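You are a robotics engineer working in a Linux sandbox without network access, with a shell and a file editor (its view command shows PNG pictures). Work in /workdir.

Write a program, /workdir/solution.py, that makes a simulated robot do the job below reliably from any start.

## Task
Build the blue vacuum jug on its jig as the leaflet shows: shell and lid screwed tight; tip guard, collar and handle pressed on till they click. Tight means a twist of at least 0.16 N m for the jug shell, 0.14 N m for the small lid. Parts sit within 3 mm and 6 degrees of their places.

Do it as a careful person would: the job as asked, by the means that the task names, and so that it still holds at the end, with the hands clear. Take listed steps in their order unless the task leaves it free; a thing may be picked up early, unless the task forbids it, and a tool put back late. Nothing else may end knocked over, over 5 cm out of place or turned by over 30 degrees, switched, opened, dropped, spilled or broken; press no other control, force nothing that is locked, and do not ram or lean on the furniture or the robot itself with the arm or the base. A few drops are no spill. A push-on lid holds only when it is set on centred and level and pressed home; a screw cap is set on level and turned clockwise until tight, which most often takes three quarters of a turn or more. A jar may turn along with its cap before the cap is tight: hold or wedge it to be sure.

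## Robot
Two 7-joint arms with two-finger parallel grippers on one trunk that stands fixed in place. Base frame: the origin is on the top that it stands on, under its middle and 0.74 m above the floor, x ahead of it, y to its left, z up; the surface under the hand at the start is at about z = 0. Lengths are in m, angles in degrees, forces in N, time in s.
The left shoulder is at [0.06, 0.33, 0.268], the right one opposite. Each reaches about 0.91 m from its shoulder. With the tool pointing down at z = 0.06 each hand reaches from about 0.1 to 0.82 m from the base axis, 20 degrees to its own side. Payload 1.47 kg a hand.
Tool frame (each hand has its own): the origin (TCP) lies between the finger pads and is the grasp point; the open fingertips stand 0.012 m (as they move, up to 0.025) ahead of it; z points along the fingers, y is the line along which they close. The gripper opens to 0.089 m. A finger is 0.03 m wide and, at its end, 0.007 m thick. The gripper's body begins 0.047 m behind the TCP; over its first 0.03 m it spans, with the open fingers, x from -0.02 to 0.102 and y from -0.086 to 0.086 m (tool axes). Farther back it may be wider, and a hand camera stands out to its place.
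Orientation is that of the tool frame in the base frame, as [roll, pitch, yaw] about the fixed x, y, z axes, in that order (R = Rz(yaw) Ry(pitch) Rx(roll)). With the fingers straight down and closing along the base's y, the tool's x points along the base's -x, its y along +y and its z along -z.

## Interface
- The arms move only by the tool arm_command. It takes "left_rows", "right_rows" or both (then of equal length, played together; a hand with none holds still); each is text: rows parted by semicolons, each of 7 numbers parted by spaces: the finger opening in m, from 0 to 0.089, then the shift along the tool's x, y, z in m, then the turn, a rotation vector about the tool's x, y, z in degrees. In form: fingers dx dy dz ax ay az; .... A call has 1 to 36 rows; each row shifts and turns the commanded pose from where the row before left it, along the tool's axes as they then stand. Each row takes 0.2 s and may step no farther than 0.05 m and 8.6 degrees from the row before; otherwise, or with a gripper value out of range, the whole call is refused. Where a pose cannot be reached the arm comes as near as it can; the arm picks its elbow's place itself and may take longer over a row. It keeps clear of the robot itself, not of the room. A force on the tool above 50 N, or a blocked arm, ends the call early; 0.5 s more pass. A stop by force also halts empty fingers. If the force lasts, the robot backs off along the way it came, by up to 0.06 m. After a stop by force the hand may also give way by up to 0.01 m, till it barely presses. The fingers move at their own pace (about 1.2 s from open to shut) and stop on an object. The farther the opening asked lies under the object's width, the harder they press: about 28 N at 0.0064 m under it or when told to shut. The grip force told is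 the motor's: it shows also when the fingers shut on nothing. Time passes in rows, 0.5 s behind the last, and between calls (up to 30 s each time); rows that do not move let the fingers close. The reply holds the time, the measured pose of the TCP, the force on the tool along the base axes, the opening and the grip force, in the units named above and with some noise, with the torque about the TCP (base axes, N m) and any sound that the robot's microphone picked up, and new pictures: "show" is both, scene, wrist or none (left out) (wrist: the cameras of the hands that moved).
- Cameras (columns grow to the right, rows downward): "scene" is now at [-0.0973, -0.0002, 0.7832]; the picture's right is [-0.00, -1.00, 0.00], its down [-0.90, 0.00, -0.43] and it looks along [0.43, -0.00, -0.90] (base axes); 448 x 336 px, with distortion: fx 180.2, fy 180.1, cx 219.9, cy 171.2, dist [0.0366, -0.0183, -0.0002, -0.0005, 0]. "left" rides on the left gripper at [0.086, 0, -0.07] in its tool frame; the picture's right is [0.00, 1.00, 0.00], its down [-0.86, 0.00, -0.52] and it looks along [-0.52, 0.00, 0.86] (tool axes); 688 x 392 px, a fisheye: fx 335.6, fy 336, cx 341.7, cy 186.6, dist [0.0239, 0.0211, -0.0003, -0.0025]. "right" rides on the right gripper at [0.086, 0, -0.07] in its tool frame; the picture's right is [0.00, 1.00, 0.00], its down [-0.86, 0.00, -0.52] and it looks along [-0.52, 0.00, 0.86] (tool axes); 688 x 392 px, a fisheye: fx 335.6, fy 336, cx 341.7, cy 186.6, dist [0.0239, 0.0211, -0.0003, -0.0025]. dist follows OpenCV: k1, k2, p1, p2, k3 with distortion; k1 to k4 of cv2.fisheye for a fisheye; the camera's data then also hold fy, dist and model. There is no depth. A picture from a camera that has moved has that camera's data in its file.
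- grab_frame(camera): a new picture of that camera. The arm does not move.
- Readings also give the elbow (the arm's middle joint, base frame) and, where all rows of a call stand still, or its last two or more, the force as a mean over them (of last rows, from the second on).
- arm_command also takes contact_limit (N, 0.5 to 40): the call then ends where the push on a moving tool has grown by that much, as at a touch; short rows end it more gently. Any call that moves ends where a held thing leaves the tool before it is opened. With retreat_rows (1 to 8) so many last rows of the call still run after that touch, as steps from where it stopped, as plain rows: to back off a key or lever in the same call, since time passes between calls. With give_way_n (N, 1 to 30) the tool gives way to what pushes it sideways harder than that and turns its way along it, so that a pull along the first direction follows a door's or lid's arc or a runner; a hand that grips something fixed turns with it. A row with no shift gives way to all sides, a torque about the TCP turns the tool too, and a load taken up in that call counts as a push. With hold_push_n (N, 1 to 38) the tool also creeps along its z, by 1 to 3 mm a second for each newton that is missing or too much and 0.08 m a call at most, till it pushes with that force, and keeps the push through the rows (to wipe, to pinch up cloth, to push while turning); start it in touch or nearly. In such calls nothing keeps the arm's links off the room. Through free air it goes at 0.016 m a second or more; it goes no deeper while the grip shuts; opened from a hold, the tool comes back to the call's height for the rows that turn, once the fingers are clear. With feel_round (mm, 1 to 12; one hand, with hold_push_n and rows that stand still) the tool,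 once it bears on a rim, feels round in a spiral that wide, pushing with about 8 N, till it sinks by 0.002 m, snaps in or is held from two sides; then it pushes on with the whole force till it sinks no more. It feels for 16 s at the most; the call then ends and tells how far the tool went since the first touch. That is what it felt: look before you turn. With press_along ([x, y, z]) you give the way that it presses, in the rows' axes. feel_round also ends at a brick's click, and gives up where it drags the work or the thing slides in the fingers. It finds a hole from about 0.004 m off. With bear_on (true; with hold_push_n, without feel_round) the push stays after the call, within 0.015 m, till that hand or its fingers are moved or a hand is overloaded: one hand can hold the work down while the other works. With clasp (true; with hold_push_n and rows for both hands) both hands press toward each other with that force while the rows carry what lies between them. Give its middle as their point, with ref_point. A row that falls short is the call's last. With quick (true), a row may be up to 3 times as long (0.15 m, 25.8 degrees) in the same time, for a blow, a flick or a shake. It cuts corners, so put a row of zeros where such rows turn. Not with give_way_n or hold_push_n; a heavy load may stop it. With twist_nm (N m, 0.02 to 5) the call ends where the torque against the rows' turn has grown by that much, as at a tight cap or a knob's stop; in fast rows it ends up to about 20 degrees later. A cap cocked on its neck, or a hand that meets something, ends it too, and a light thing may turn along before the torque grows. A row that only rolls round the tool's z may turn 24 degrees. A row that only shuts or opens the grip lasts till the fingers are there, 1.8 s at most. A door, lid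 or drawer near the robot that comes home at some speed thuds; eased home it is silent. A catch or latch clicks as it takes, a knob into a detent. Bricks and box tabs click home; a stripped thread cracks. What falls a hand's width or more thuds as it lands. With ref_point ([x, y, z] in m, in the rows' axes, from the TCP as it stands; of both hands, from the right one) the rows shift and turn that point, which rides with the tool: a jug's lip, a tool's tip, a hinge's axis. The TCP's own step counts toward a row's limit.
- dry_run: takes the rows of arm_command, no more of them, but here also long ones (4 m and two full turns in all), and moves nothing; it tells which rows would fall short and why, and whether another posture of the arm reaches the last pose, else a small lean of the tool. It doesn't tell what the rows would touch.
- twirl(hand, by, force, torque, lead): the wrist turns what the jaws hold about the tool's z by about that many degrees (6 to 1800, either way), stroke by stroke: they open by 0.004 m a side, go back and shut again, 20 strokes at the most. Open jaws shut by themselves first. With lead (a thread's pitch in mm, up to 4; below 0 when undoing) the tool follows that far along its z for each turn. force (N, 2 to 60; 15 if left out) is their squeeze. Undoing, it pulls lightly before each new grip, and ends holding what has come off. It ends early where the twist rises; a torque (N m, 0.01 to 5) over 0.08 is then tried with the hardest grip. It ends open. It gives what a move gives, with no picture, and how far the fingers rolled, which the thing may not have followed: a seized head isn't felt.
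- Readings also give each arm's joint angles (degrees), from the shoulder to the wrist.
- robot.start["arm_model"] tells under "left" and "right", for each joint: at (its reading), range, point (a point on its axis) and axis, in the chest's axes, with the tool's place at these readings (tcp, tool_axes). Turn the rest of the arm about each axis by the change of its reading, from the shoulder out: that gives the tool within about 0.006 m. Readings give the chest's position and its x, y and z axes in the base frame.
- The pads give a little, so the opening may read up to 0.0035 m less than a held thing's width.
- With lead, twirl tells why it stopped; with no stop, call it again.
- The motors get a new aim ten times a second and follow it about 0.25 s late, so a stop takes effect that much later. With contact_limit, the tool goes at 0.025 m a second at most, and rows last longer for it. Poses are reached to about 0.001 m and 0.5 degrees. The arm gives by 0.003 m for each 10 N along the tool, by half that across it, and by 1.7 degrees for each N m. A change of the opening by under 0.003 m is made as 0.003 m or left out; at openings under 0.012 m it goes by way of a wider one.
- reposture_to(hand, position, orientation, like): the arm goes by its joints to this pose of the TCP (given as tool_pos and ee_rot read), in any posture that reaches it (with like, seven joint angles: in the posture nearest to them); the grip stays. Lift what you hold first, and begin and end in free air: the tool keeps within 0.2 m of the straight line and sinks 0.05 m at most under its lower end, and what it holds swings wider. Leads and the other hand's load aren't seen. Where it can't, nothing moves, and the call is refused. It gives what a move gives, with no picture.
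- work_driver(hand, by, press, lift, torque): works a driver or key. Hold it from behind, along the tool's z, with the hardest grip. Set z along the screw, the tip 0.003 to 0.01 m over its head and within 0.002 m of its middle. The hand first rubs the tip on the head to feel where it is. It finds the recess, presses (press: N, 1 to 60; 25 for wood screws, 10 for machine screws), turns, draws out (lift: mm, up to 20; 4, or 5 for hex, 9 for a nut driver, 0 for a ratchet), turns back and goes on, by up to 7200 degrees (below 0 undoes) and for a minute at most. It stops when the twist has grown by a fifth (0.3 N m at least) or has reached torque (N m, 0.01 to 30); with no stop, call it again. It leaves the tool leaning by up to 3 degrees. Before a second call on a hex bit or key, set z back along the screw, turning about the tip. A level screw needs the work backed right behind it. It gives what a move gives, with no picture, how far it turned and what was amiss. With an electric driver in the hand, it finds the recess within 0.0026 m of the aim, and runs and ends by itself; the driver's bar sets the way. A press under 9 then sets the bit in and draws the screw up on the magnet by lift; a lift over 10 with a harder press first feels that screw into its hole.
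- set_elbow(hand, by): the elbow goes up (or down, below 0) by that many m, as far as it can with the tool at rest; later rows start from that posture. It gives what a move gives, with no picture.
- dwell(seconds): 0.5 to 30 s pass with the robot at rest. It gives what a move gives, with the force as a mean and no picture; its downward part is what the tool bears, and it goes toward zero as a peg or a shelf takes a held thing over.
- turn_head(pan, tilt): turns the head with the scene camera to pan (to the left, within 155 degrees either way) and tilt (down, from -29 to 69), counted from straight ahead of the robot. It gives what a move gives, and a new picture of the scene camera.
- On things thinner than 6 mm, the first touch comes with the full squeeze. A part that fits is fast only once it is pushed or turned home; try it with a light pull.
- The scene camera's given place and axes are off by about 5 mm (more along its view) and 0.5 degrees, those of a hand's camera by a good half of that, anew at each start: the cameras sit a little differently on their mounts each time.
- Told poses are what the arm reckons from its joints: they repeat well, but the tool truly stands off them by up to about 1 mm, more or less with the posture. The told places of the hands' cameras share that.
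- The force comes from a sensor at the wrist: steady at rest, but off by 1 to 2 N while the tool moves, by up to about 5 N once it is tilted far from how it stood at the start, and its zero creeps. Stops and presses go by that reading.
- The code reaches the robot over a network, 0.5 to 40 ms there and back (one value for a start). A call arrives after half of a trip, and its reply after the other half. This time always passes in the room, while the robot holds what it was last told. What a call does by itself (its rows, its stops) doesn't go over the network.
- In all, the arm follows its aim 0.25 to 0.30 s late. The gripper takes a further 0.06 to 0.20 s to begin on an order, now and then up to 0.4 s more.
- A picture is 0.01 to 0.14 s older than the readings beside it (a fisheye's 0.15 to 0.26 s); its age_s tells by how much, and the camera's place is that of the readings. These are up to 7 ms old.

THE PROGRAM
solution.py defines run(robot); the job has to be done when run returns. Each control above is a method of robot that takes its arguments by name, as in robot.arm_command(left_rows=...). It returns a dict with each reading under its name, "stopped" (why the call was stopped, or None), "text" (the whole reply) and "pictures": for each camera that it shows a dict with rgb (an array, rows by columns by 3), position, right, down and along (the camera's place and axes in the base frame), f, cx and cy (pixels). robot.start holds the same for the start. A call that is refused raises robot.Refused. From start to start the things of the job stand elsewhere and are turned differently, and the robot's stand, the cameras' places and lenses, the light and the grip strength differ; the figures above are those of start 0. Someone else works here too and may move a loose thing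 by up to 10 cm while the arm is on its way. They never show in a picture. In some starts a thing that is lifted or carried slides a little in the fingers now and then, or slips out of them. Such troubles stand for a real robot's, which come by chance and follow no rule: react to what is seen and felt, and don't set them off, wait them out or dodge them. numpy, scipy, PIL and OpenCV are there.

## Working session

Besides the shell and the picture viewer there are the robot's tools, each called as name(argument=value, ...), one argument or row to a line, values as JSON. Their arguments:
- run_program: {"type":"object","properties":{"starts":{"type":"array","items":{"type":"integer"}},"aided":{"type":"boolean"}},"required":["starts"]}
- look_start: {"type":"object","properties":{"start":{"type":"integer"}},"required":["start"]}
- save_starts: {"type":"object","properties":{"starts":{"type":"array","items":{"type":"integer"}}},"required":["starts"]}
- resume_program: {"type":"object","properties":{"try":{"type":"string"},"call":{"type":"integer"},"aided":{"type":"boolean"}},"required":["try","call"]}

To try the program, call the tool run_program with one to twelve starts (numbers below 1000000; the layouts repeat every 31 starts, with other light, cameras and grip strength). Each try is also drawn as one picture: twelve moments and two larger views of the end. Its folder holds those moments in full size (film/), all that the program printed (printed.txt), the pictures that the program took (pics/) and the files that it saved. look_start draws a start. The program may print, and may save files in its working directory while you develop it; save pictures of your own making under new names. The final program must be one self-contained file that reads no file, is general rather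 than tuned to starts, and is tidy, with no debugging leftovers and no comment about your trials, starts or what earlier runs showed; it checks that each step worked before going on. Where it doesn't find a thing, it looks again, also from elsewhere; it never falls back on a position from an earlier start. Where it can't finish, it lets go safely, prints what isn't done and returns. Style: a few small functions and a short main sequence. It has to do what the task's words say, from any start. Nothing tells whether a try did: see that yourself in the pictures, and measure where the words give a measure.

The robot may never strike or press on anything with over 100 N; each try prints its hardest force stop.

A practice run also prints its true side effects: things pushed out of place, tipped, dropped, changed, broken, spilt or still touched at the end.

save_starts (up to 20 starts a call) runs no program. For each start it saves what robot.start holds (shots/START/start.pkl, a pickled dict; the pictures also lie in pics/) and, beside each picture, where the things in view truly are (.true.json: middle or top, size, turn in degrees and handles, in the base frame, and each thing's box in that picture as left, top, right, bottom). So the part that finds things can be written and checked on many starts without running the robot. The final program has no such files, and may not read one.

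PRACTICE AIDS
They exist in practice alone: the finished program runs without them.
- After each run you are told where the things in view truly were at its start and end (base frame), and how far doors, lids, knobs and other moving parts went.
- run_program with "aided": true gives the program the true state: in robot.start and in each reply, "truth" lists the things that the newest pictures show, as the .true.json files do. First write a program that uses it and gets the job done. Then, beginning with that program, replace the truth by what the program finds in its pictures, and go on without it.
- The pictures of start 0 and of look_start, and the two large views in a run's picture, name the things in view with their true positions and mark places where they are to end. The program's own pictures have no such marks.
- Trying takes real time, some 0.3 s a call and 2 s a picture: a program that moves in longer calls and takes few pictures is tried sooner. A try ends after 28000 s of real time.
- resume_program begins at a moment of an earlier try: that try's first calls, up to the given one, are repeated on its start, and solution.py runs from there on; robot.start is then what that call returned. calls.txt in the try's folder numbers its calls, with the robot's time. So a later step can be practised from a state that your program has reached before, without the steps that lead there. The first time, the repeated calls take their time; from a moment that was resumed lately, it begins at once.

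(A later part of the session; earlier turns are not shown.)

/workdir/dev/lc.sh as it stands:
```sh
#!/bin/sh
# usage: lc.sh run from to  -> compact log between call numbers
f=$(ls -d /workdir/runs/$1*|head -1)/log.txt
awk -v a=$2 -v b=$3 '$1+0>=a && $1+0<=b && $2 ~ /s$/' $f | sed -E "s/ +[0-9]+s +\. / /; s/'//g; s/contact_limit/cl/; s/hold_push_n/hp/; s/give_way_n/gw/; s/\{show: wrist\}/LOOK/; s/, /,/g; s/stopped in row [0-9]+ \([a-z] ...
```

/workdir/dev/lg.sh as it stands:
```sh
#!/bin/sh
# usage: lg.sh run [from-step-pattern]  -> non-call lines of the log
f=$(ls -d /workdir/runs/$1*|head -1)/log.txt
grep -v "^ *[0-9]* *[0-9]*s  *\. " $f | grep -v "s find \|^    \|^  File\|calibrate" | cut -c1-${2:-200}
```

```bash
cd /workdir; for s in 111 113 118; do echo == $s; sh dev/lg.sh 056_start$s 220 | awk '/=== STEP collar/{f=1} f' | head -40; done; echo; sh dev/lg.sh 056_start116 | head; grep "find" runs/056_start116/log.txt | head -40
```

```text
== 111
478 1026s === STEP collar
480 1031s take collar right lean 0 [ 46.  -4.   0. 145.  -0.  39.   2.]
485 1038s close_look collar True [0.25, 0.74] [324.1 -51.8   0. ] t0.0 y-116.0 | err [ 0.1 -1.8  0. ] truth t0 y-115.0
490 1045s close_look collar True [0.37, 0.6] [324.4 -52.3   0. ] t0.0 y-116.0 | err [ 0.4 -2.3  0. ] truth t0 y-115.0
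500 1066s refit collar [0.59, 0.78, 0.78] moved [0.2 0.3 0.1] [-0. -0. -0.] | err [ 0.4 -1.7  0. ] truth t0 y-90.0
500 1067s line_up [0.73] [280.7 109.8 149. ] t0.0 y-90.0 shift [0.3 0.3 0. ]
502 1075s lower 0.0
514 1113s inspect collar [0.7] [ 1.6 -0.5 -0.7] t0.2 y-0.0 | err [ 0.2 -1.8 -0.7] truth t0 y-90.0
514 1113s === STEP handle
516 1117s take handle left lean 0 [ 53.  25.   0.  90.   0.  65. -37.]
520 1125s close_look handle True [0.15, 0.97] [ 414.2 -152.     0. ] t0.0 y90.1 | err [-0.8 -1.   0.5] truth t0 y90.0
524 1130s close_look handle True [0.97, 0.94] [ 414.2 -152.     0. ] t0.0 y90.1 | err [-0.8 -1.   0.5] truth t0 y90.0
536 1156s refit handle [0.46, 0.53, 0.65] moved [-0.3 -0.2  0.5] [-0. -0.  0.] | err [ 0.7  0.  -0.3] truth t1 y-90.0
536 1156s line_up [nan] [280.7 167.   68. ] t0.0 y-90.0 shift [0.3 0.3 0. ]
540 1167s lower 9.0
544 1181s lower 0.0
567 1252s PRINT handle: it does not click
583 1288s take handle left lean 0 [ 53.  25.   0.  90.   0.  65. -37.]
587 1295s close_look handle True [0.2, 0.47] [ 414.  -156.7   -0. ] t0.0 y89.8 | err [ 135.  -322.7  -67.5] truth t2 y-90.0
591 1299s close_look handle False [0.28, 0.27] [ 414.  -156.7   -0. ] t0.0 y89.8 | err [ 135.  -322.7  -67.5] truth t2 y-90.0
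591 1299s PRINT handle: it is not between the fingers
607 1330s take handle left lean 0 [ 53.  25.   0.  90.   0.  65. -37.]
611 1337s close_look handle False [0.21, 0.41] [ 414.1 -150.8   -0. ] t0.0 y89.8 | err [ 135.1 -316.8  -67.5] truth t2 y-90.0
625 1367s take handle left lean 0 [ 53.  25.   0.  90.   0.  65. -37.]
629 1372s close_look handle True [0.27, 0.46] [ 414.2 -156.6   -0. ] t0.0 y89.7 | err [ 135.2 -322.6  -67.5] truth t2 y-90.0
633 1378s close_look handle False [0.3, 0.28] [ 414.2 -156.6   -0. ] t0.0 y89.7 | err [ 135.2 -322.6  -67.5] truth t2 y-90.0
633 1378s PRINT handle: it is not between the fingers
649 1407s take handle left lean 0 [ 53.  25.   0.  90.   0.  65. -37.]
653 1412s close_look handle False [0.17, 0.37] [ 414.3 -150.6   -0. ] t0.0 y90.0 | err [ 135.3 -316.6  -67.5] truth t2 y-90.0
667 1436s take handle left lean 0 [ 53.  25.   0.  90.   0.  65. -37.]
671 1441s close_look handle False [0.13, 0.37] [ 416.2 -151.2    0. ] t0.0 y90.0 | err [ 137.2 -317.2  -67.5] truth t2 y-90.0
685 1468s take handle left lean 0 [ 53.  25.   0.  90.   0.  65. -37.]
689 1473s close_look handle True [0.17, 0.47] [ 414.3 -156.8   -0. ] t0.0 y89.8 | err [ 135.3 -322.8  -67.5] truth t2 y-90.0
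694 1478s close_look handle False [0.22, 0.22] [ 414.3 -156.8   -0. ] t0.0 y89.8 | err [ 135.3 -322.8  -67.5] truth t2 y-90.0
694 1478s PRINT handle: it is not between the fingers
694 1478s Traceback (most recent call last):
jug.Trouble: it is not between the fingers

During handling of the above exception, another exception occurred:

== 113
375  842s === STEP collar
377  845s take collar left lean 0 [ 42.  10.   0. 128.   0.  42. -10.]
381  852s close_look collar True [0.41, 0.74] [404.7  20.8   0. ] t0.0 y128.2 | err [-1.3 -0.2  0. ] truth t0 y128.0
385  857s close_look collar True [0.28, 0.59] [405.   21.3   0. ] t0.0 y128.2 | err [-1.   0.3  0. ] truth t0 y128.0
396  879s refit collar [0.26, 0.76, 0.77] moved [-0.  -0.8  0.4] [-0. -0. -0.] | err [-0.1 -0.6  0.6] truth t0 y-90.0
396  880s line_up [0.73] [280.6 109.9 149. ] t0.0 y-90.2 shift [-0.   0.4  0. ]
398  890s lower 0.3
411  932s inspect collar [0.72] [ 0.8 -0.3 -0.6] t0.5 y0.0 | err [-0.6 -1.8 -0.6] truth t0 y-90.0
411  932s === STEP handle
414  937s take handle left lean 0 [ 53.  25.   0.  90.   0.  65. -37.]
418  944s close_look handle True [0.13, 0.98] [ 414.7 -151.4    0. ] t0.0 y89.9 | err [-0.3 -0.4  0.5] truth t0 y90.0
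422  949s close_look handle True [0.96, 0.98] [ 414.5 -151.4    0. ] t0.0 y89.9 | err [-0.5 -0.4  0.5] truth t0 y90.0
433  973s refit handle [0.3, 0.62, 0.64] moved [-0.3 -0.6  0.1] [ 0. -0.  0.] | err [-1.  -0.7 -0.7] truth t0 y-90.0
433  973s line_up [nan] [280.7 167.1  68. ] t0.0 y-90.2 shift [-0.   0.4  0. ]
435  983s lower 0.1
457 1057s PRINT handle: it does not click
473 1091s take handle left lean 0 [ 53.  25.   0.  90.   0.  65. -37.]
477 1097s close_look handle False [0.22, 0.42] [ 414.6 -151.1   -0. ] t0.0 y89.9 | err [ 133.6 -317.1  -67.5] truth t2 y-90.0
491 1126s take handle left lean 0 [ 53.  25.   0.  90.   0.  65. -37.]
495 1133s close_look handle False [0.22, 0.38] [ 414.4 -150.5   -0. ] t0.0 y89.9 | err [ 133.4 -316.5  -67.5] truth t2 y-90.0
509 1162s take handle left lean 0 [ 53.  25.   0.  90.   0.  65. -37.]
513 1169s close_look handle False [0.18, 0.35] [ 414.3 -150.7    0. ] t0.0 y89.8 | err [ 133.3 -316.7  -67.5] truth t2 y-90.0
527 1197s take handle left lean 0 [ 53.  25.   0.  90.   0.  65. -37.]
531 1202s close_look handle False [0.17, 0.36] [ 414.4 -150.8    0. ] t0.0 y89.5 | err [ 133.4 -316.8  -67.5] truth t2 y-90.0
545 1227s take handle left lean 0 [ 53.  25.   0.  90.   0.  65. -37.]
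549 1232s close_look handle False [0.22, 0.36] [ 414.5 -150.6    0. ] t0.0 y89.7 | err [ 133.5 -316.6  -67.5] truth t2 y-90.0
563 1259s take handle left lean 0 [ 53.  25.   0.  90.   0.  65. -37.]
567 1263s close_look handle True [0.21, 0.46] [ 414.6 -156.5    0. ] t0.0 y89.5 | err [ 133.6 -322.5  -67.5] truth t2 y-90.0
571 1267s close_look handle False [0.27, 0.34] [ 414.6 -156.5    0. ] t0.0 y89.5 | err [ 133.6 -322.5  -67.5] truth t2 y-90.0
571 1267s PRINT handle: it is not between the fingers
587 1299s take handle left lean 0 [ 53.  25.   0.  90.   0.  65. -37.]
591 1305s close_look handle False [0.24, 0.4] [ 414.7 -150.4   -0. ] t0.0 y89.9 | err [ 133.7 -316.4  -67.5] truth t2 y-90.0
605 1332s take handle left lean 0 [ 53.  25.   0.  90.   0.  65. -37.]
609 1337s close_look handle False [0.22, 0.41] [ 414.6 -150.7   -0. ] t0.0 y90.0 | err [ 133.6 -316.7  -67.5] truth t2 y-90.0
623 1367s take handle left lean 0 [ 53.  25.   0.  90.   0.  65. -37.]
627 1373s close_look handle False [0.22, 0.4] [ 415.6 -151.4    0. ] t0.0 y89.6 | err [ 134.6 -317.4  -67.5] truth t2 y-90.0
641 1401s take handle left lean 0 [ 53.  25.   0.  90.   0.  65. -37.]
645 1406s close_look handle False [0.19, 0.44] [ 414.8 -150.5    0. ] t0.0 y89.9 | err [ 133.8 -316.5  -67.5] truth t2 y-90.0
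659 1431s take handle left lean 0 [ 53.  25.   0.  90.   0.  65. -37.]
663 1436s close_look handle False [0.16, 0.38] [ 414.6 -150.6   -0. ] t0.0 y90.0 | err [ 133.6 -316.6  -67.5] truth t2 y-90.0
== 118
394  867s === STEP collar
396  871s take collar right lean 0 [ 23. -20.   0. 160.  -0.  39. -42.]
400  877s close_look collar True [0.27, 0.69] [ 340. -214.    0.] t0.0 y23.1 | err [ 0. -0.  0.] truth t0 y24.0
404  882s close_look collar True [0.57, 0.55] [ 340.1 -213.8   -0. ] t0.0 y23.1 | err [0.1 0.2 0. ] truth t0 y24.0
414  906s refit collar [0.23, 0.76, 0.76] moved [-0.4  0.4 -0.4] [-0.  0. -0.] | err [-0.5 -1.5  1.2] truth t0 y-89.0
414  906s line_up [0.75] [279.9 -90.6 149. ] t0.0 y-89.9 shift [-0.1 -0.   0. ]
416  914s lower 1.1
425  937s inspect collar [0.65] [ 0.  -0.  -0.3] t0.4 y0.3 | err [ 0.  -0.6 -0.3] truth t0 y-89.0
425  937s === STEP handle
427  941s take handle right lean 0 [ -2. -20.   0. 143.   0.  57.  88.]
431  946s close_look handle True [0.88, 0.99] [ 415.  -351.7    0. ] t0.0 y89.8 | err [ 0.  -0.7  0.5] truth t0 y90.0
435  951s close_look handle True [0.53, 0.98] [ 415.5 -351.8    0. ] t0.0 y89.8 | err [ 0.5 -0.8  0.5] truth t0 y90.0
445  974s refit handle [0.61, 0.68, 0.67] moved [0. 0. 0.] [-0.  0.  0.] | err [ 0.6 -0.6 -0.6] truth t0 y-90.0
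445  974s line_up [nan] [279.8 -33.4  68. ] t0.0 y-89.9 shift [-0.1 -0.   0. ]
447  982s lower 0.2
469 1050s PRINT handle: it does not click
487 1105s take handle right lean 0 [ -2. -20.   0. 144.   0.  57.  88.]
491 1111s close_look handle False [0.12, 0.36] [ 413.  -353.9    0. ] t0.0 y90.0 | err [ 134.  -319.9  -67.5] truth t2 y-89.0
502 1139s take handle right lean 0 [ -1. -20.   0. 143.   0.  57.  88.]
506 1144s close_look handle False [0.23, 0.39] [ 414.9 -349.     0.1] t0.0 y90.5 | err [ 135.9 -315.   -67.4] truth t2 y-89.0
517 1172s take handle right lean 0 [ -1. -20.   0. 143.   0.  57.  89.]
521 1177s close_look handle False [0.16, 0.4] [ 415.2 -348.5    0. ] t0.0 y89.9 | err [ 136.2 -314.5  -67.5] truth t2 y-89.0
532 1204s take handle right lean 0 [ -1. -20.   0. 143.   0.  57.  88.]
536 1208s close_look handle False [0.18, 0.41] [ 414.8 -348.9    0.1] t0.0 y90.1 | err [ 135.8 -314.9  -67.4] truth t2 y-89.0
547 1233s take handle right lean 0 [ -1. -20.   0. 143.   0.  57.  88.]
551 1238s close_look handle False [0.15, 0.42] [ 415.4 -348.6    0. ] t0.0 y90.2 | err [ 136.4 -314.6  -67.5] truth t2 y-89.0
562 1263s take handle right lean 0 [ -1. -20.   0. 143.   0.  57.  88.]
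566 1268s close_look handle False [0.17, 0.38] [ 414.7 -348.6    0.1] t0.0 y90.1 | err [ 135.7 -314.6  -67.4] truth t2 y-89.0
577 1297s PRINT handle: it does not stay where it is
588 1324s take handle right lean 0 [ -1. -20.   0. 143.   0.  57.  88.]
592 1330s close_look handle True [0.17, 0.46] [ 415.1 -356.5    0. ] t0.0 y90.8 | err [ 136.1 -322.5  -67.5] truth t2 y-89.0
596 1335s close_look handle False [0.21, 0.33] [ 415.1 -356.5    0. ] t0.0 y90.8 | err [ 136.1 -322.5  -67.5] truth t2 y-89.0
596 1335s PRINT handle: it is not between the fingers
611 1367s take handle right lean 0 [ -1. -20.   0. 143.   0.  57.  89.]
615 1372s close_look handle False [0.16, 0.43] [ 415.1 -348.8    0. ] t0.0 y90.0 | err [ 136.1 -314.8  -67.5] truth t2 y-89.0
626 1400s take handle right lean 0 [ -1. -20.   0. 143.   0.  57.  88.]
630 1404s close_look handle False [0.16, 0.42] [ 414.9 -348.5    0.1] t0.0 y90.8 | err [ 135.9 -314.5  -67.4] truth t2 y-89.0
641 1428s take handle right lean 0 [ -1. -20.   0. 143.   0.  57.  89.]
645 1432s close_look handle False [0.06, 0.41] [ 415.4 -349.     0.1] t0.0 y89.7 | err [ 136.4 -315.   -67.4] truth t2 y-89.0
656 1456s take handle right lean 0 [ -1. -20.   0. 143.   0.  57.  88.]

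 97  153s PRINT giving up: not found: leaflet
 97  153s Traceback (most recent call last):
jug.Trouble: not found: leaflet

During handling of the above exception, another exception occurred:

Traceback (most recent call last):
SystemError: dev abort

 97  153s END
 15   18s find leaflet n=2 None []
 15   19s find jig n=2 [278.5 107.2  -0.5] t0.0 y-0.0 [(0.69, 0.68)]
 23   27s find leaflet n=3 None []
 32   39s find leaflet n=4 [ 322.  -726.1   -0. ] t0.0 y3.5 [(0.68, 0.57), (0.54, 0.56)]
 37   47s find leaflet n=5 None [(0.68, 0.37), (0.54, 0.42)]
 43   56s find leaflet n=6 None [(0.68, 0.37), (0.54, 0.42)]
 49   67s find leaflet n=7 None [(0.68, 0.37), (0.54, 0.42)]
 55   79s find leaflet n=8 None [(0.68, 0.32), (0.54, 0.36)]
 62   91s find leaflet n=9 None [(0.68, 0.32), (0.54, 0.36)]
 68  103s find leaflet n=10 None [(0.68, 0.34)]
 73  114s find leaflet n=11 None [(0.68, 0.34)]
 76  120s find leaflet n=12 None [(0.68, 0.34)]
 81  127s find leaflet n=13 None [(0.68, 0.3)]
 87  137s find leaflet n=14 None [(0.68, 0.3)]
 94  149s find leaflet n=15 None [(0.68, 0.29)]
```

```bash
cd /workdir && sh dev/lc.sh 056_start113 432 460 230; echo; sh dev/lc.sh 056_start118 445 472 230
```

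```text
432 arm l 3 {cl: 6} 711.5 [0.2806,0.1566,0.2259] [-179.9,-0.2,89.7] q126.2 F [-0.3,0.3,0.6] M [-0.07,-0.07,-0.02] w 0.0147 17.0 
433 arm l 1 LOOK 712.3 [0.2807,0.1565,0.2262] [-179.9,-0.1,89.7] q126.2 F [-0.1,0.0,0.7] M [-0.02,-0.04,-0.02] w 0.0147 16.7 
433 973s refit handle [0.3,0.62,0.64] moved [-0.3 -0.6 0.1] [ 0. -0. 0.] | err [-1. -0.7 -0.7] truth t0 y-90.0
433 973s line_up [nan] [280.7 167.1 68. ] t0.0 y-90.2 shift [-0. 0.4 0. ]
434 arm l 1 713.8 [0.281,0.1572,0.2187] [-179.9,-0.1,89.7] q126.0 F [-0.4,0.3,0.3] M [-0.07,-0.08,-0.03] w 0.0147 16.1 
435 arm l 8 {cl: 4} 716.3 [0.2812,0.1572,0.1985] [-179.9,-0.1,89.7] q125.9 F [-1.2,0.8,1.1] M [-0.09,-0.11,-0.02] w 0.0147 16.7 ["TOUCH
435 983s lower 0.1
436 arm l 2 717.6 [0.2812,0.1572,0.1984] [-179.9,-0.1,89.7] q125.9 F [-0.6,0.5,0.8] M [-0.08,-0.12,-0.02] w 0.0244 0.0 
437 arm l 4 719.0 [0.2814,0.1571,0.2223] [-179.9,-0.1,89.7] q125.7 F [-0.4,0.3,0.6] M [-0.06,-0.09,-0.02] w 0.0244 0.1 
438 arm l 2 720.6 [0.2814,0.1571,0.2222] [-179.9,-0.1,89.7] q125.7 F [-0.5,0.4,0.7] M [-0.07,-0.11,-0.02] w 0.0 23.1 
439 arm l 1 721.3 [0.2808,0.1495,0.2205] [-179.9,-0.2,89.8] q126.6 F [-0.3,0.2,0.6] M [-0.05,-0.08,-0.02] w 0.0 22.8 
440 arm l 4 {cl: 4} 722.9 [0.2808,0.15,0.2086] [-179.9,-0.1,89.7] q126.3 F [-0.7,0.6,1.6] M [-0.04,-0.05,-0.02] w 0.0 22.3 ["TOUCH
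441 arm l 1 723.6 [0.2809,0.15,0.2085] [-179.9,0.0,89.7] q126.3 F [-1.7,1.6,4.9] M [-0.06,-0.04,-0.03] w 0.0 22.1 
442 arm l 1 724.4 [0.2807,0.1502,0.2084] [179.9,0.1,89.7] q126.2 F [-0.5,1.5,8.1] M [-0.12,-0.08,-0.03] w 0.0 22.0 
443 arm l 1 725.2 [0.2807,0.1504,0.2083] [179.8,0.4,89.7] q126.1 F [-0.9,0.6,10.9] M [-0.22,-0.02,-0.01] w 0.0 21.7 
444 arm l 1 726.0 [0.2806,0.1503,0.2083] [179.7,0.5,89.7] q126.1 F [-0.4,2.4,14.6] M [-0.21,-0.05,-0.03] w 0.0 22.4 
445 arm l 1 726.7 [0.2806,0.1505,0.2082] [179.6,0.7,89.7] q126.0 F [-1.3,1.4,17.5] M [-0.26,-0.04,-0.02] w 0.0 21.9 
446 arm l 1 727.5 [0.2805,0.1505,0.2082] [179.4,0.8,89.7] q126.0 F [-0.7,3.3,20.9] M [-0.24,-0.04,-0.03] w 0.0 22.1 
447 arm l 1 728.3 [0.2803,0.1508,0.2081] [179.3,1.0,89.7] q125.8 F [-1.8,2.8,24.1] M [-0.32,-0.03,-0.02] w 0.0 21.8 
448 arm l 1 729.0 [0.2804,0.1508,0.2081] [179.3,1.1,89.7] q125.7 F [-3.8,4.0,28.4] M [-0.36,0.0,-0.02] w 0.0 21.8 
449 arm l 1 729.8 [0.2802,0.151,0.208] [179.1,1.3,89.7] q125.7 F [-1.6,2.9,28.9] M [-0.38,0.01,-0.03] w 0.0 22.1 
450 arm l 1 730.6 [0.2803,0.151,0.208] [179.0,1.4,89.7] q125.6 F [-2.8,4.2,32.8] M [-0.4,0.03,-0.03] w 0.0 22.1 
451 arm l 1 731.3 [0.2801,0.1511,0.2079] [178.8,1.6,89.7] q125.6 F [-1.5,3.9,35.8] M [-0.44,0.03,-0.02] w 0.0 21.3 
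452 arm l 1 732.1 [0.2802,0.1511,0.2078] [178.8,1.7,89.7] q125.5 F [-2.9,5.5,40.0] M [-0.49,0.06,-0.03] w 0.0 21.8 
453 arm l 1 732.9 [0.2802,0.1511,0.2078] [178.8,1.7,89.7] q125.4 F [-3.7,6.2,42.0] M [-0.5,0.1,-0.04] w 0.0 22.1 
454 arm l 1 733.6 [0.2802,0.1512,0.2078] [178.7,1.9,89.7] q125.3 F [-4.3,4.2,43.3] M [-0.53,0.08,-0.02] w 0.0 22.4 
455 arm l 1 734.4 [0.2801,0.1512,0.2077] [178.6,2.0,89.7] q125.4 F [-2.3,5.8,44.5] M [-0.56,0.06,-0.04] w 0.0 21.9 
456 arm l 1 735.2 [0.2801,0.1512,0.2077] [178.6,2.0,89.7] q125.4 F [-2.9,6.5,46.4] M [-0.56,0.06,-0.05] w 0.0 22.2 
457 arm l 10 737.8 [0.2807,0.1491,0.2088] [-179.9,-0.2,89.7] q126.1 F [-0.4,0.8,1.3] M [-0.07,-0.1,-0.01] w 0.0 23.3 
457 1057s PRINT handle: it does not click
458 arm l 3 738.9 [0.2804,0.1492,0.2201] [-179.9,-0.1,89.8] q126.1 F [-0.4,0.3,0.4] M [-0.06,-0.1,-0.02] w 0.0 22.5 
459 arm l 3 740.1 [0.2803,0.1491,0.2651] [-179.9,-0.1,89.8] q126.4 F [-0.3,0.4,0.3] M [-0.08,-0.07,-0.01] w 0.0 22.6 
460 rep l 1 742.2 [0.3296,0.2486,0.3125] [-180.0,0.2,44.7] q60.5 F [-0.5,0.4,0.4] M [-0.06,-0.11,-0.01] w 0.0 22.8 

445 arm r 1 LOOK 712.3 [0.2805,-0.0435,0.2261] [179.9,0.1,90.0] q-37.4 F [-0.9,1.0,-0.9] M [-0.14,-0.14,0.0] w 0.0149 15.8 
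445 974s refit handle [0.61,0.68,0.67] moved [0. 0. 0.] [-0. 0. 0.] | err [ 0.6 -0.6 -0.6] truth t0 y-90.0
445 974s line_up [nan] [279.8 -33.4 68. ] t0.0 y-89.9 shift [-0.1 -0. 0. ]
446 arm r 1 713.7 [0.2798,-0.0432,0.2185] [179.9,0.1,90.0] q-37.3 F [-1.2,1.0,-1.0] M [-0.16,-0.17,0.0] w 0.0149 16.6 
447 arm r 8 {cl: 4} 716.1 [0.2798,-0.043,0.1984] [179.9,0.1,90.0] q-37.3 F [-0.8,0.7,0.2] M [-0.15,-0.12,0.0] w 0.0149 16.9 ["TOUCH
447 982s lower 0.2
448 arm r 2 717.5 [0.2798,-0.043,0.1984] [179.9,0.1,90.0] q-37.3 F [-0.7,0.9,-0.4] M [-0.14,-0.11,0.0] w 0.0245 0.0 
449 arm r 4 718.8 [0.2794,-0.0433,0.2229] [179.9,0.1,90.0] q-37.4 F [-0.9,1.1,-0.6] M [-0.16,-0.12,0.0] w 0.0245 0.0 
450 arm r 2 720.2 [0.2795,-0.0433,0.2229] [179.9,0.1,90.0] q-37.4 F [-0.9,1.0,-0.6] M [-0.15,-0.12,0.0] w 0.0 23.0 
451 arm r 1 720.9 [0.2795,-0.0502,0.2201] [179.9,0.1,90.1] q-37.9 F [-0.6,1.0,-0.6] M [-0.14,-0.09,0.01] w 0.0 22.9 
452 arm r 4 {cl: 4} 722.5 [0.2801,-0.0499,0.2092] [179.9,0.1,90.0] q-38.0 F [-1.3,1.1,0.2] M [-0.12,-0.16,-0.01] w 0.0 22.2 ["TOUCH
453 arm r 1 723.2 [0.2801,-0.05,0.2092] [179.8,0.0,90.0] q-38.0 F [-1.4,1.7,3.1] M [-0.13,-0.15,-0.01] w 0.0 22.2 
454 arm r 1 724.0 [0.2798,-0.0501,0.2092] [179.7,-0.1,90.0] q-37.9 F [0.0,1.8,6.1] M [-0.12,-0.16,0.0] w 0.0 22.1 
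455 arm r 1 724.7 [0.2799,-0.0499,0.2091] [179.6,-0.1,90.0] q-37.8 F [-0.6,0.9,9.7] M [-0.22,-0.15,0.01] w 0.0 21.8 
456 arm r 1 725.5 [0.2799,-0.0499,0.2091] [179.5,-0.2,90.0] q-37.8 F [-1.3,1.1,13.1] M [-0.25,-0.14,0.0] w 0.0 21.9 
457 arm r 1 726.2 [0.28,-0.0498,0.2091] [179.5,-0.1,90.0] q-37.8 F [-2.3,-0.1,16.8] M [-0.33,-0.1,-0.01] w 0.0 22.2 
458 arm r 1 727.0 [0.28,-0.0499,0.2091] [179.4,-0.2,90.0] q-37.8 F [-2.6,1.3,19.6] M [-0.35,-0.07,-0.03] w 0.0 21.5 
459 arm r 1 727.7 [0.2798,-0.0499,0.2091] [179.3,-0.3,90.0] q-37.7 F [-1.3,1.0,22.8] M [-0.39,-0.11,0.0] w 0.0 22.3 
460 arm r 1 728.5 [0.2798,-0.05,0.2091] [179.1,-0.4,90.0] q-37.7 F [-1.4,1.6,25.8] M [-0.42,-0.08,-0.01] w 0.0 22.4 
461 arm r 1 729.2 [0.2798,-0.05,0.2091] [179.1,-0.5,90.0] q-37.7 F [-2.0,2.0,29.2] M [-0.46,-0.05,-0.03] w 0.0 21.6 
462 arm r 1 730.0 [0.2798,-0.0499,0.209] [179.0,-0.5,90.0] q-37.7 F [-2.9,1.1,32.6] M [-0.51,-0.03,-0.03] w 0.0 22.3 
463 arm r 1 730.7 [0.2798,-0.05,0.209] [179.0,-0.6,90.0] q-37.7 F [-3.5,1.9,35.7] M [-0.55,-0.03,-0.04] w 0.0 22.2 
464 arm r 1 731.5 [0.2797,-0.0499,0.209] [178.8,-0.5,90.0] q-37.5 F [-2.6,0.0,39.1] M [-0.64,-0.05,0.0] w 0.0 21.8 
465 arm r 1 732.2 [0.2797,-0.05,0.209] [178.8,-0.7,90.0] q-37.6 F [-2.4,1.2,40.2] M [-0.61,-0.05,-0.02] w 0.0 22.0 
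466 arm r 1 733.0 [0.2797,-0.05,0.209] [178.7,-0.6,90.0] q-37.5 F [-2.9,0.7,42.0] M [-0.65,-0.04,-0.02] w 0.0 21.8 
467 arm r 1 733.7 [0.2797,-0.0501,0.209] [178.7,-0.8,90.0] q-37.6 F [-2.9,1.9,43.1] M [-0.63,-0.04,-0.04] w 0.0 21.9 
468 arm r 1 734.5 [0.2797,-0.05,0.209] [178.6,-0.8,90.0] q-37.5 F [-3.4,1.6,44.9] M [-0.67,-0.03,-0.03] w 0.0 21.8 
469 arm r 11 737.2 [0.2804,-0.0497,0.2088] [180.0,0.2,90.0] q-38.1 F [-0.8,0.6,-0.7] M [-0.09,-0.11,0.0] w 0.0 22.5 
469 1050s PRINT handle: it does not click
470 arm r 3 738.4 [0.2804,-0.0496,0.2206] [179.9,0.1,90.0] q-38.1 F [-0.7,0.9,-0.3] M [-0.14,-0.12,0.0] w 0.0 23.2 
471 arm r 3 739.5 [0.2806,-0.0494,0.2667] [179.9,0.0,90.0] q-38.2 F [-1.0,0.6,-0.7] M [-0.09,-0.15,-0.01] w 0.0 22.5 
472 rep r 1 740.9 [0.3545,-0.2073,0.317] [-179.8,0.1,44.7] q-22.3 F [-0.7,0.7,-0.6] M [-0.12,-0.1,-0.01] w 0.0 22.7 
```

```bash
cd /workdir && cat dev/lk.py; ls runs/056_start116/ runs/056_start116/pics | head -40; for r in 048_start101 049_start101 050_start101 051_start101; do echo $r; grep -n "snap" runs/$r/log.txt | cut -c1-250; done
```

```text
"""view the looks saved by the harness"""
import sys,pickle,glob,os
sys.path.insert(0,'/workdir/dev')
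import jug
from jug import *
import base
np.set_printoptions(precision=4,suppress=True,linewidth=170)
ALL={t.name:t for t in [*SEARCH_ORDER,HANDLE]}
def load(run,n):
    d=glob.glob(f'/workdir/runs/{run}*')[0]
    L=pickle.load(open(f'{d}/looks/{n:04d}.pkl','rb')); p=dict(L['pic']); p['rgb']=cv2.imdecode(p['rgb'],1)
    V=View(p,L['mount'],[hand_shape(L['width']).at(L['tool'])]); V.rgb=p['rgb']; V.L=L; V.tool=L['tool']; return V
def overlay(V,shape,pose,n=450,pad=1.15,gain=1.3,dots=True):
    pts,nr=V.trace(*V.outline(shape,pose)[:2]); allp=V.project(pose.apply(shape.edges(pose.inverse().apply(V.pose.p))[0]))
    lo,hi=allp.min(0),allp.max(0); m=(lo+hi)/2; s=n/((hi-lo).max()*pad+6)
    im=cv2.warpAffine(V.rgb,np.array([[s,0,n/2-s*m[0]],[0,s,n/2-s*m[1]]]),(n,n),flags=cv2.INTER_CUBIC); im=(255*(im/255.)**(1/gain)).astype(np.uint8)
    if len(pts) and dots:
        o=V.match(pts,nr,1.5)
        for p,k in zip((pts-m)*s+n/2,o): cv2.circle(im,(int(round(p[0])),int(round(p[1]))),1,(0,255,0) if abs(k)<1 else (255,0,255),-1)
    return im
def show(ims,n=3,f='m1'): base.save(f'/workdir/{f}.png',base.grid(ims,n))
def tpose(V,name,th):
    t=V.L['truth'][name]; return Pose(np.array(t['centre'])-th.shape.height/2*UP)
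runs/056_start116/:
calls.txt
film
film.png
log.txt
looks
pics
printed.txt
solution.py

runs/056_start116/pics:
000_left.json
000_left.png
000_right.json
000_right.png
000_scene.json
000_scene.png
010_left.json
010_left.png
019_right.json
019_right.png
029_left.json
029_left.png
040_right.json
040_right.png
047_right.json
047_right.png
055_left.json
055_left.png
063_left.json
063_left.png
071_right.json
071_right.png
080_left.json
080_left.png
088_right.json
088_right.png
094_left.json
094_left.png
098_left.json
048_start101
59:336  346s    . arm r 8 {'hold_push_n': 12, 'give_way_n': 1} 587.9 [0.2804, 0.0094, 0.1882] [179.9, -0.6, 50.3] q7 6.2 F [-0.2, -1.8, 10.7] M [0.05, -0.01, 0.02] w 0.0575 16.6 ['heard: snap']
049_start101
050_start101
36:371  110s    . arm r 8 {'hold_push_n': 20, 'give_way_n': 1} 645.7 [0.2813, 0.0567, 0.2062] [179.4, 0.5, 89.3] q7 -28.7 F [-1.3, -0.9, 19.4] M [-0.07, 0.02, -0.01] w 0.0 21.8 ['heard: snap']
051_start101
```

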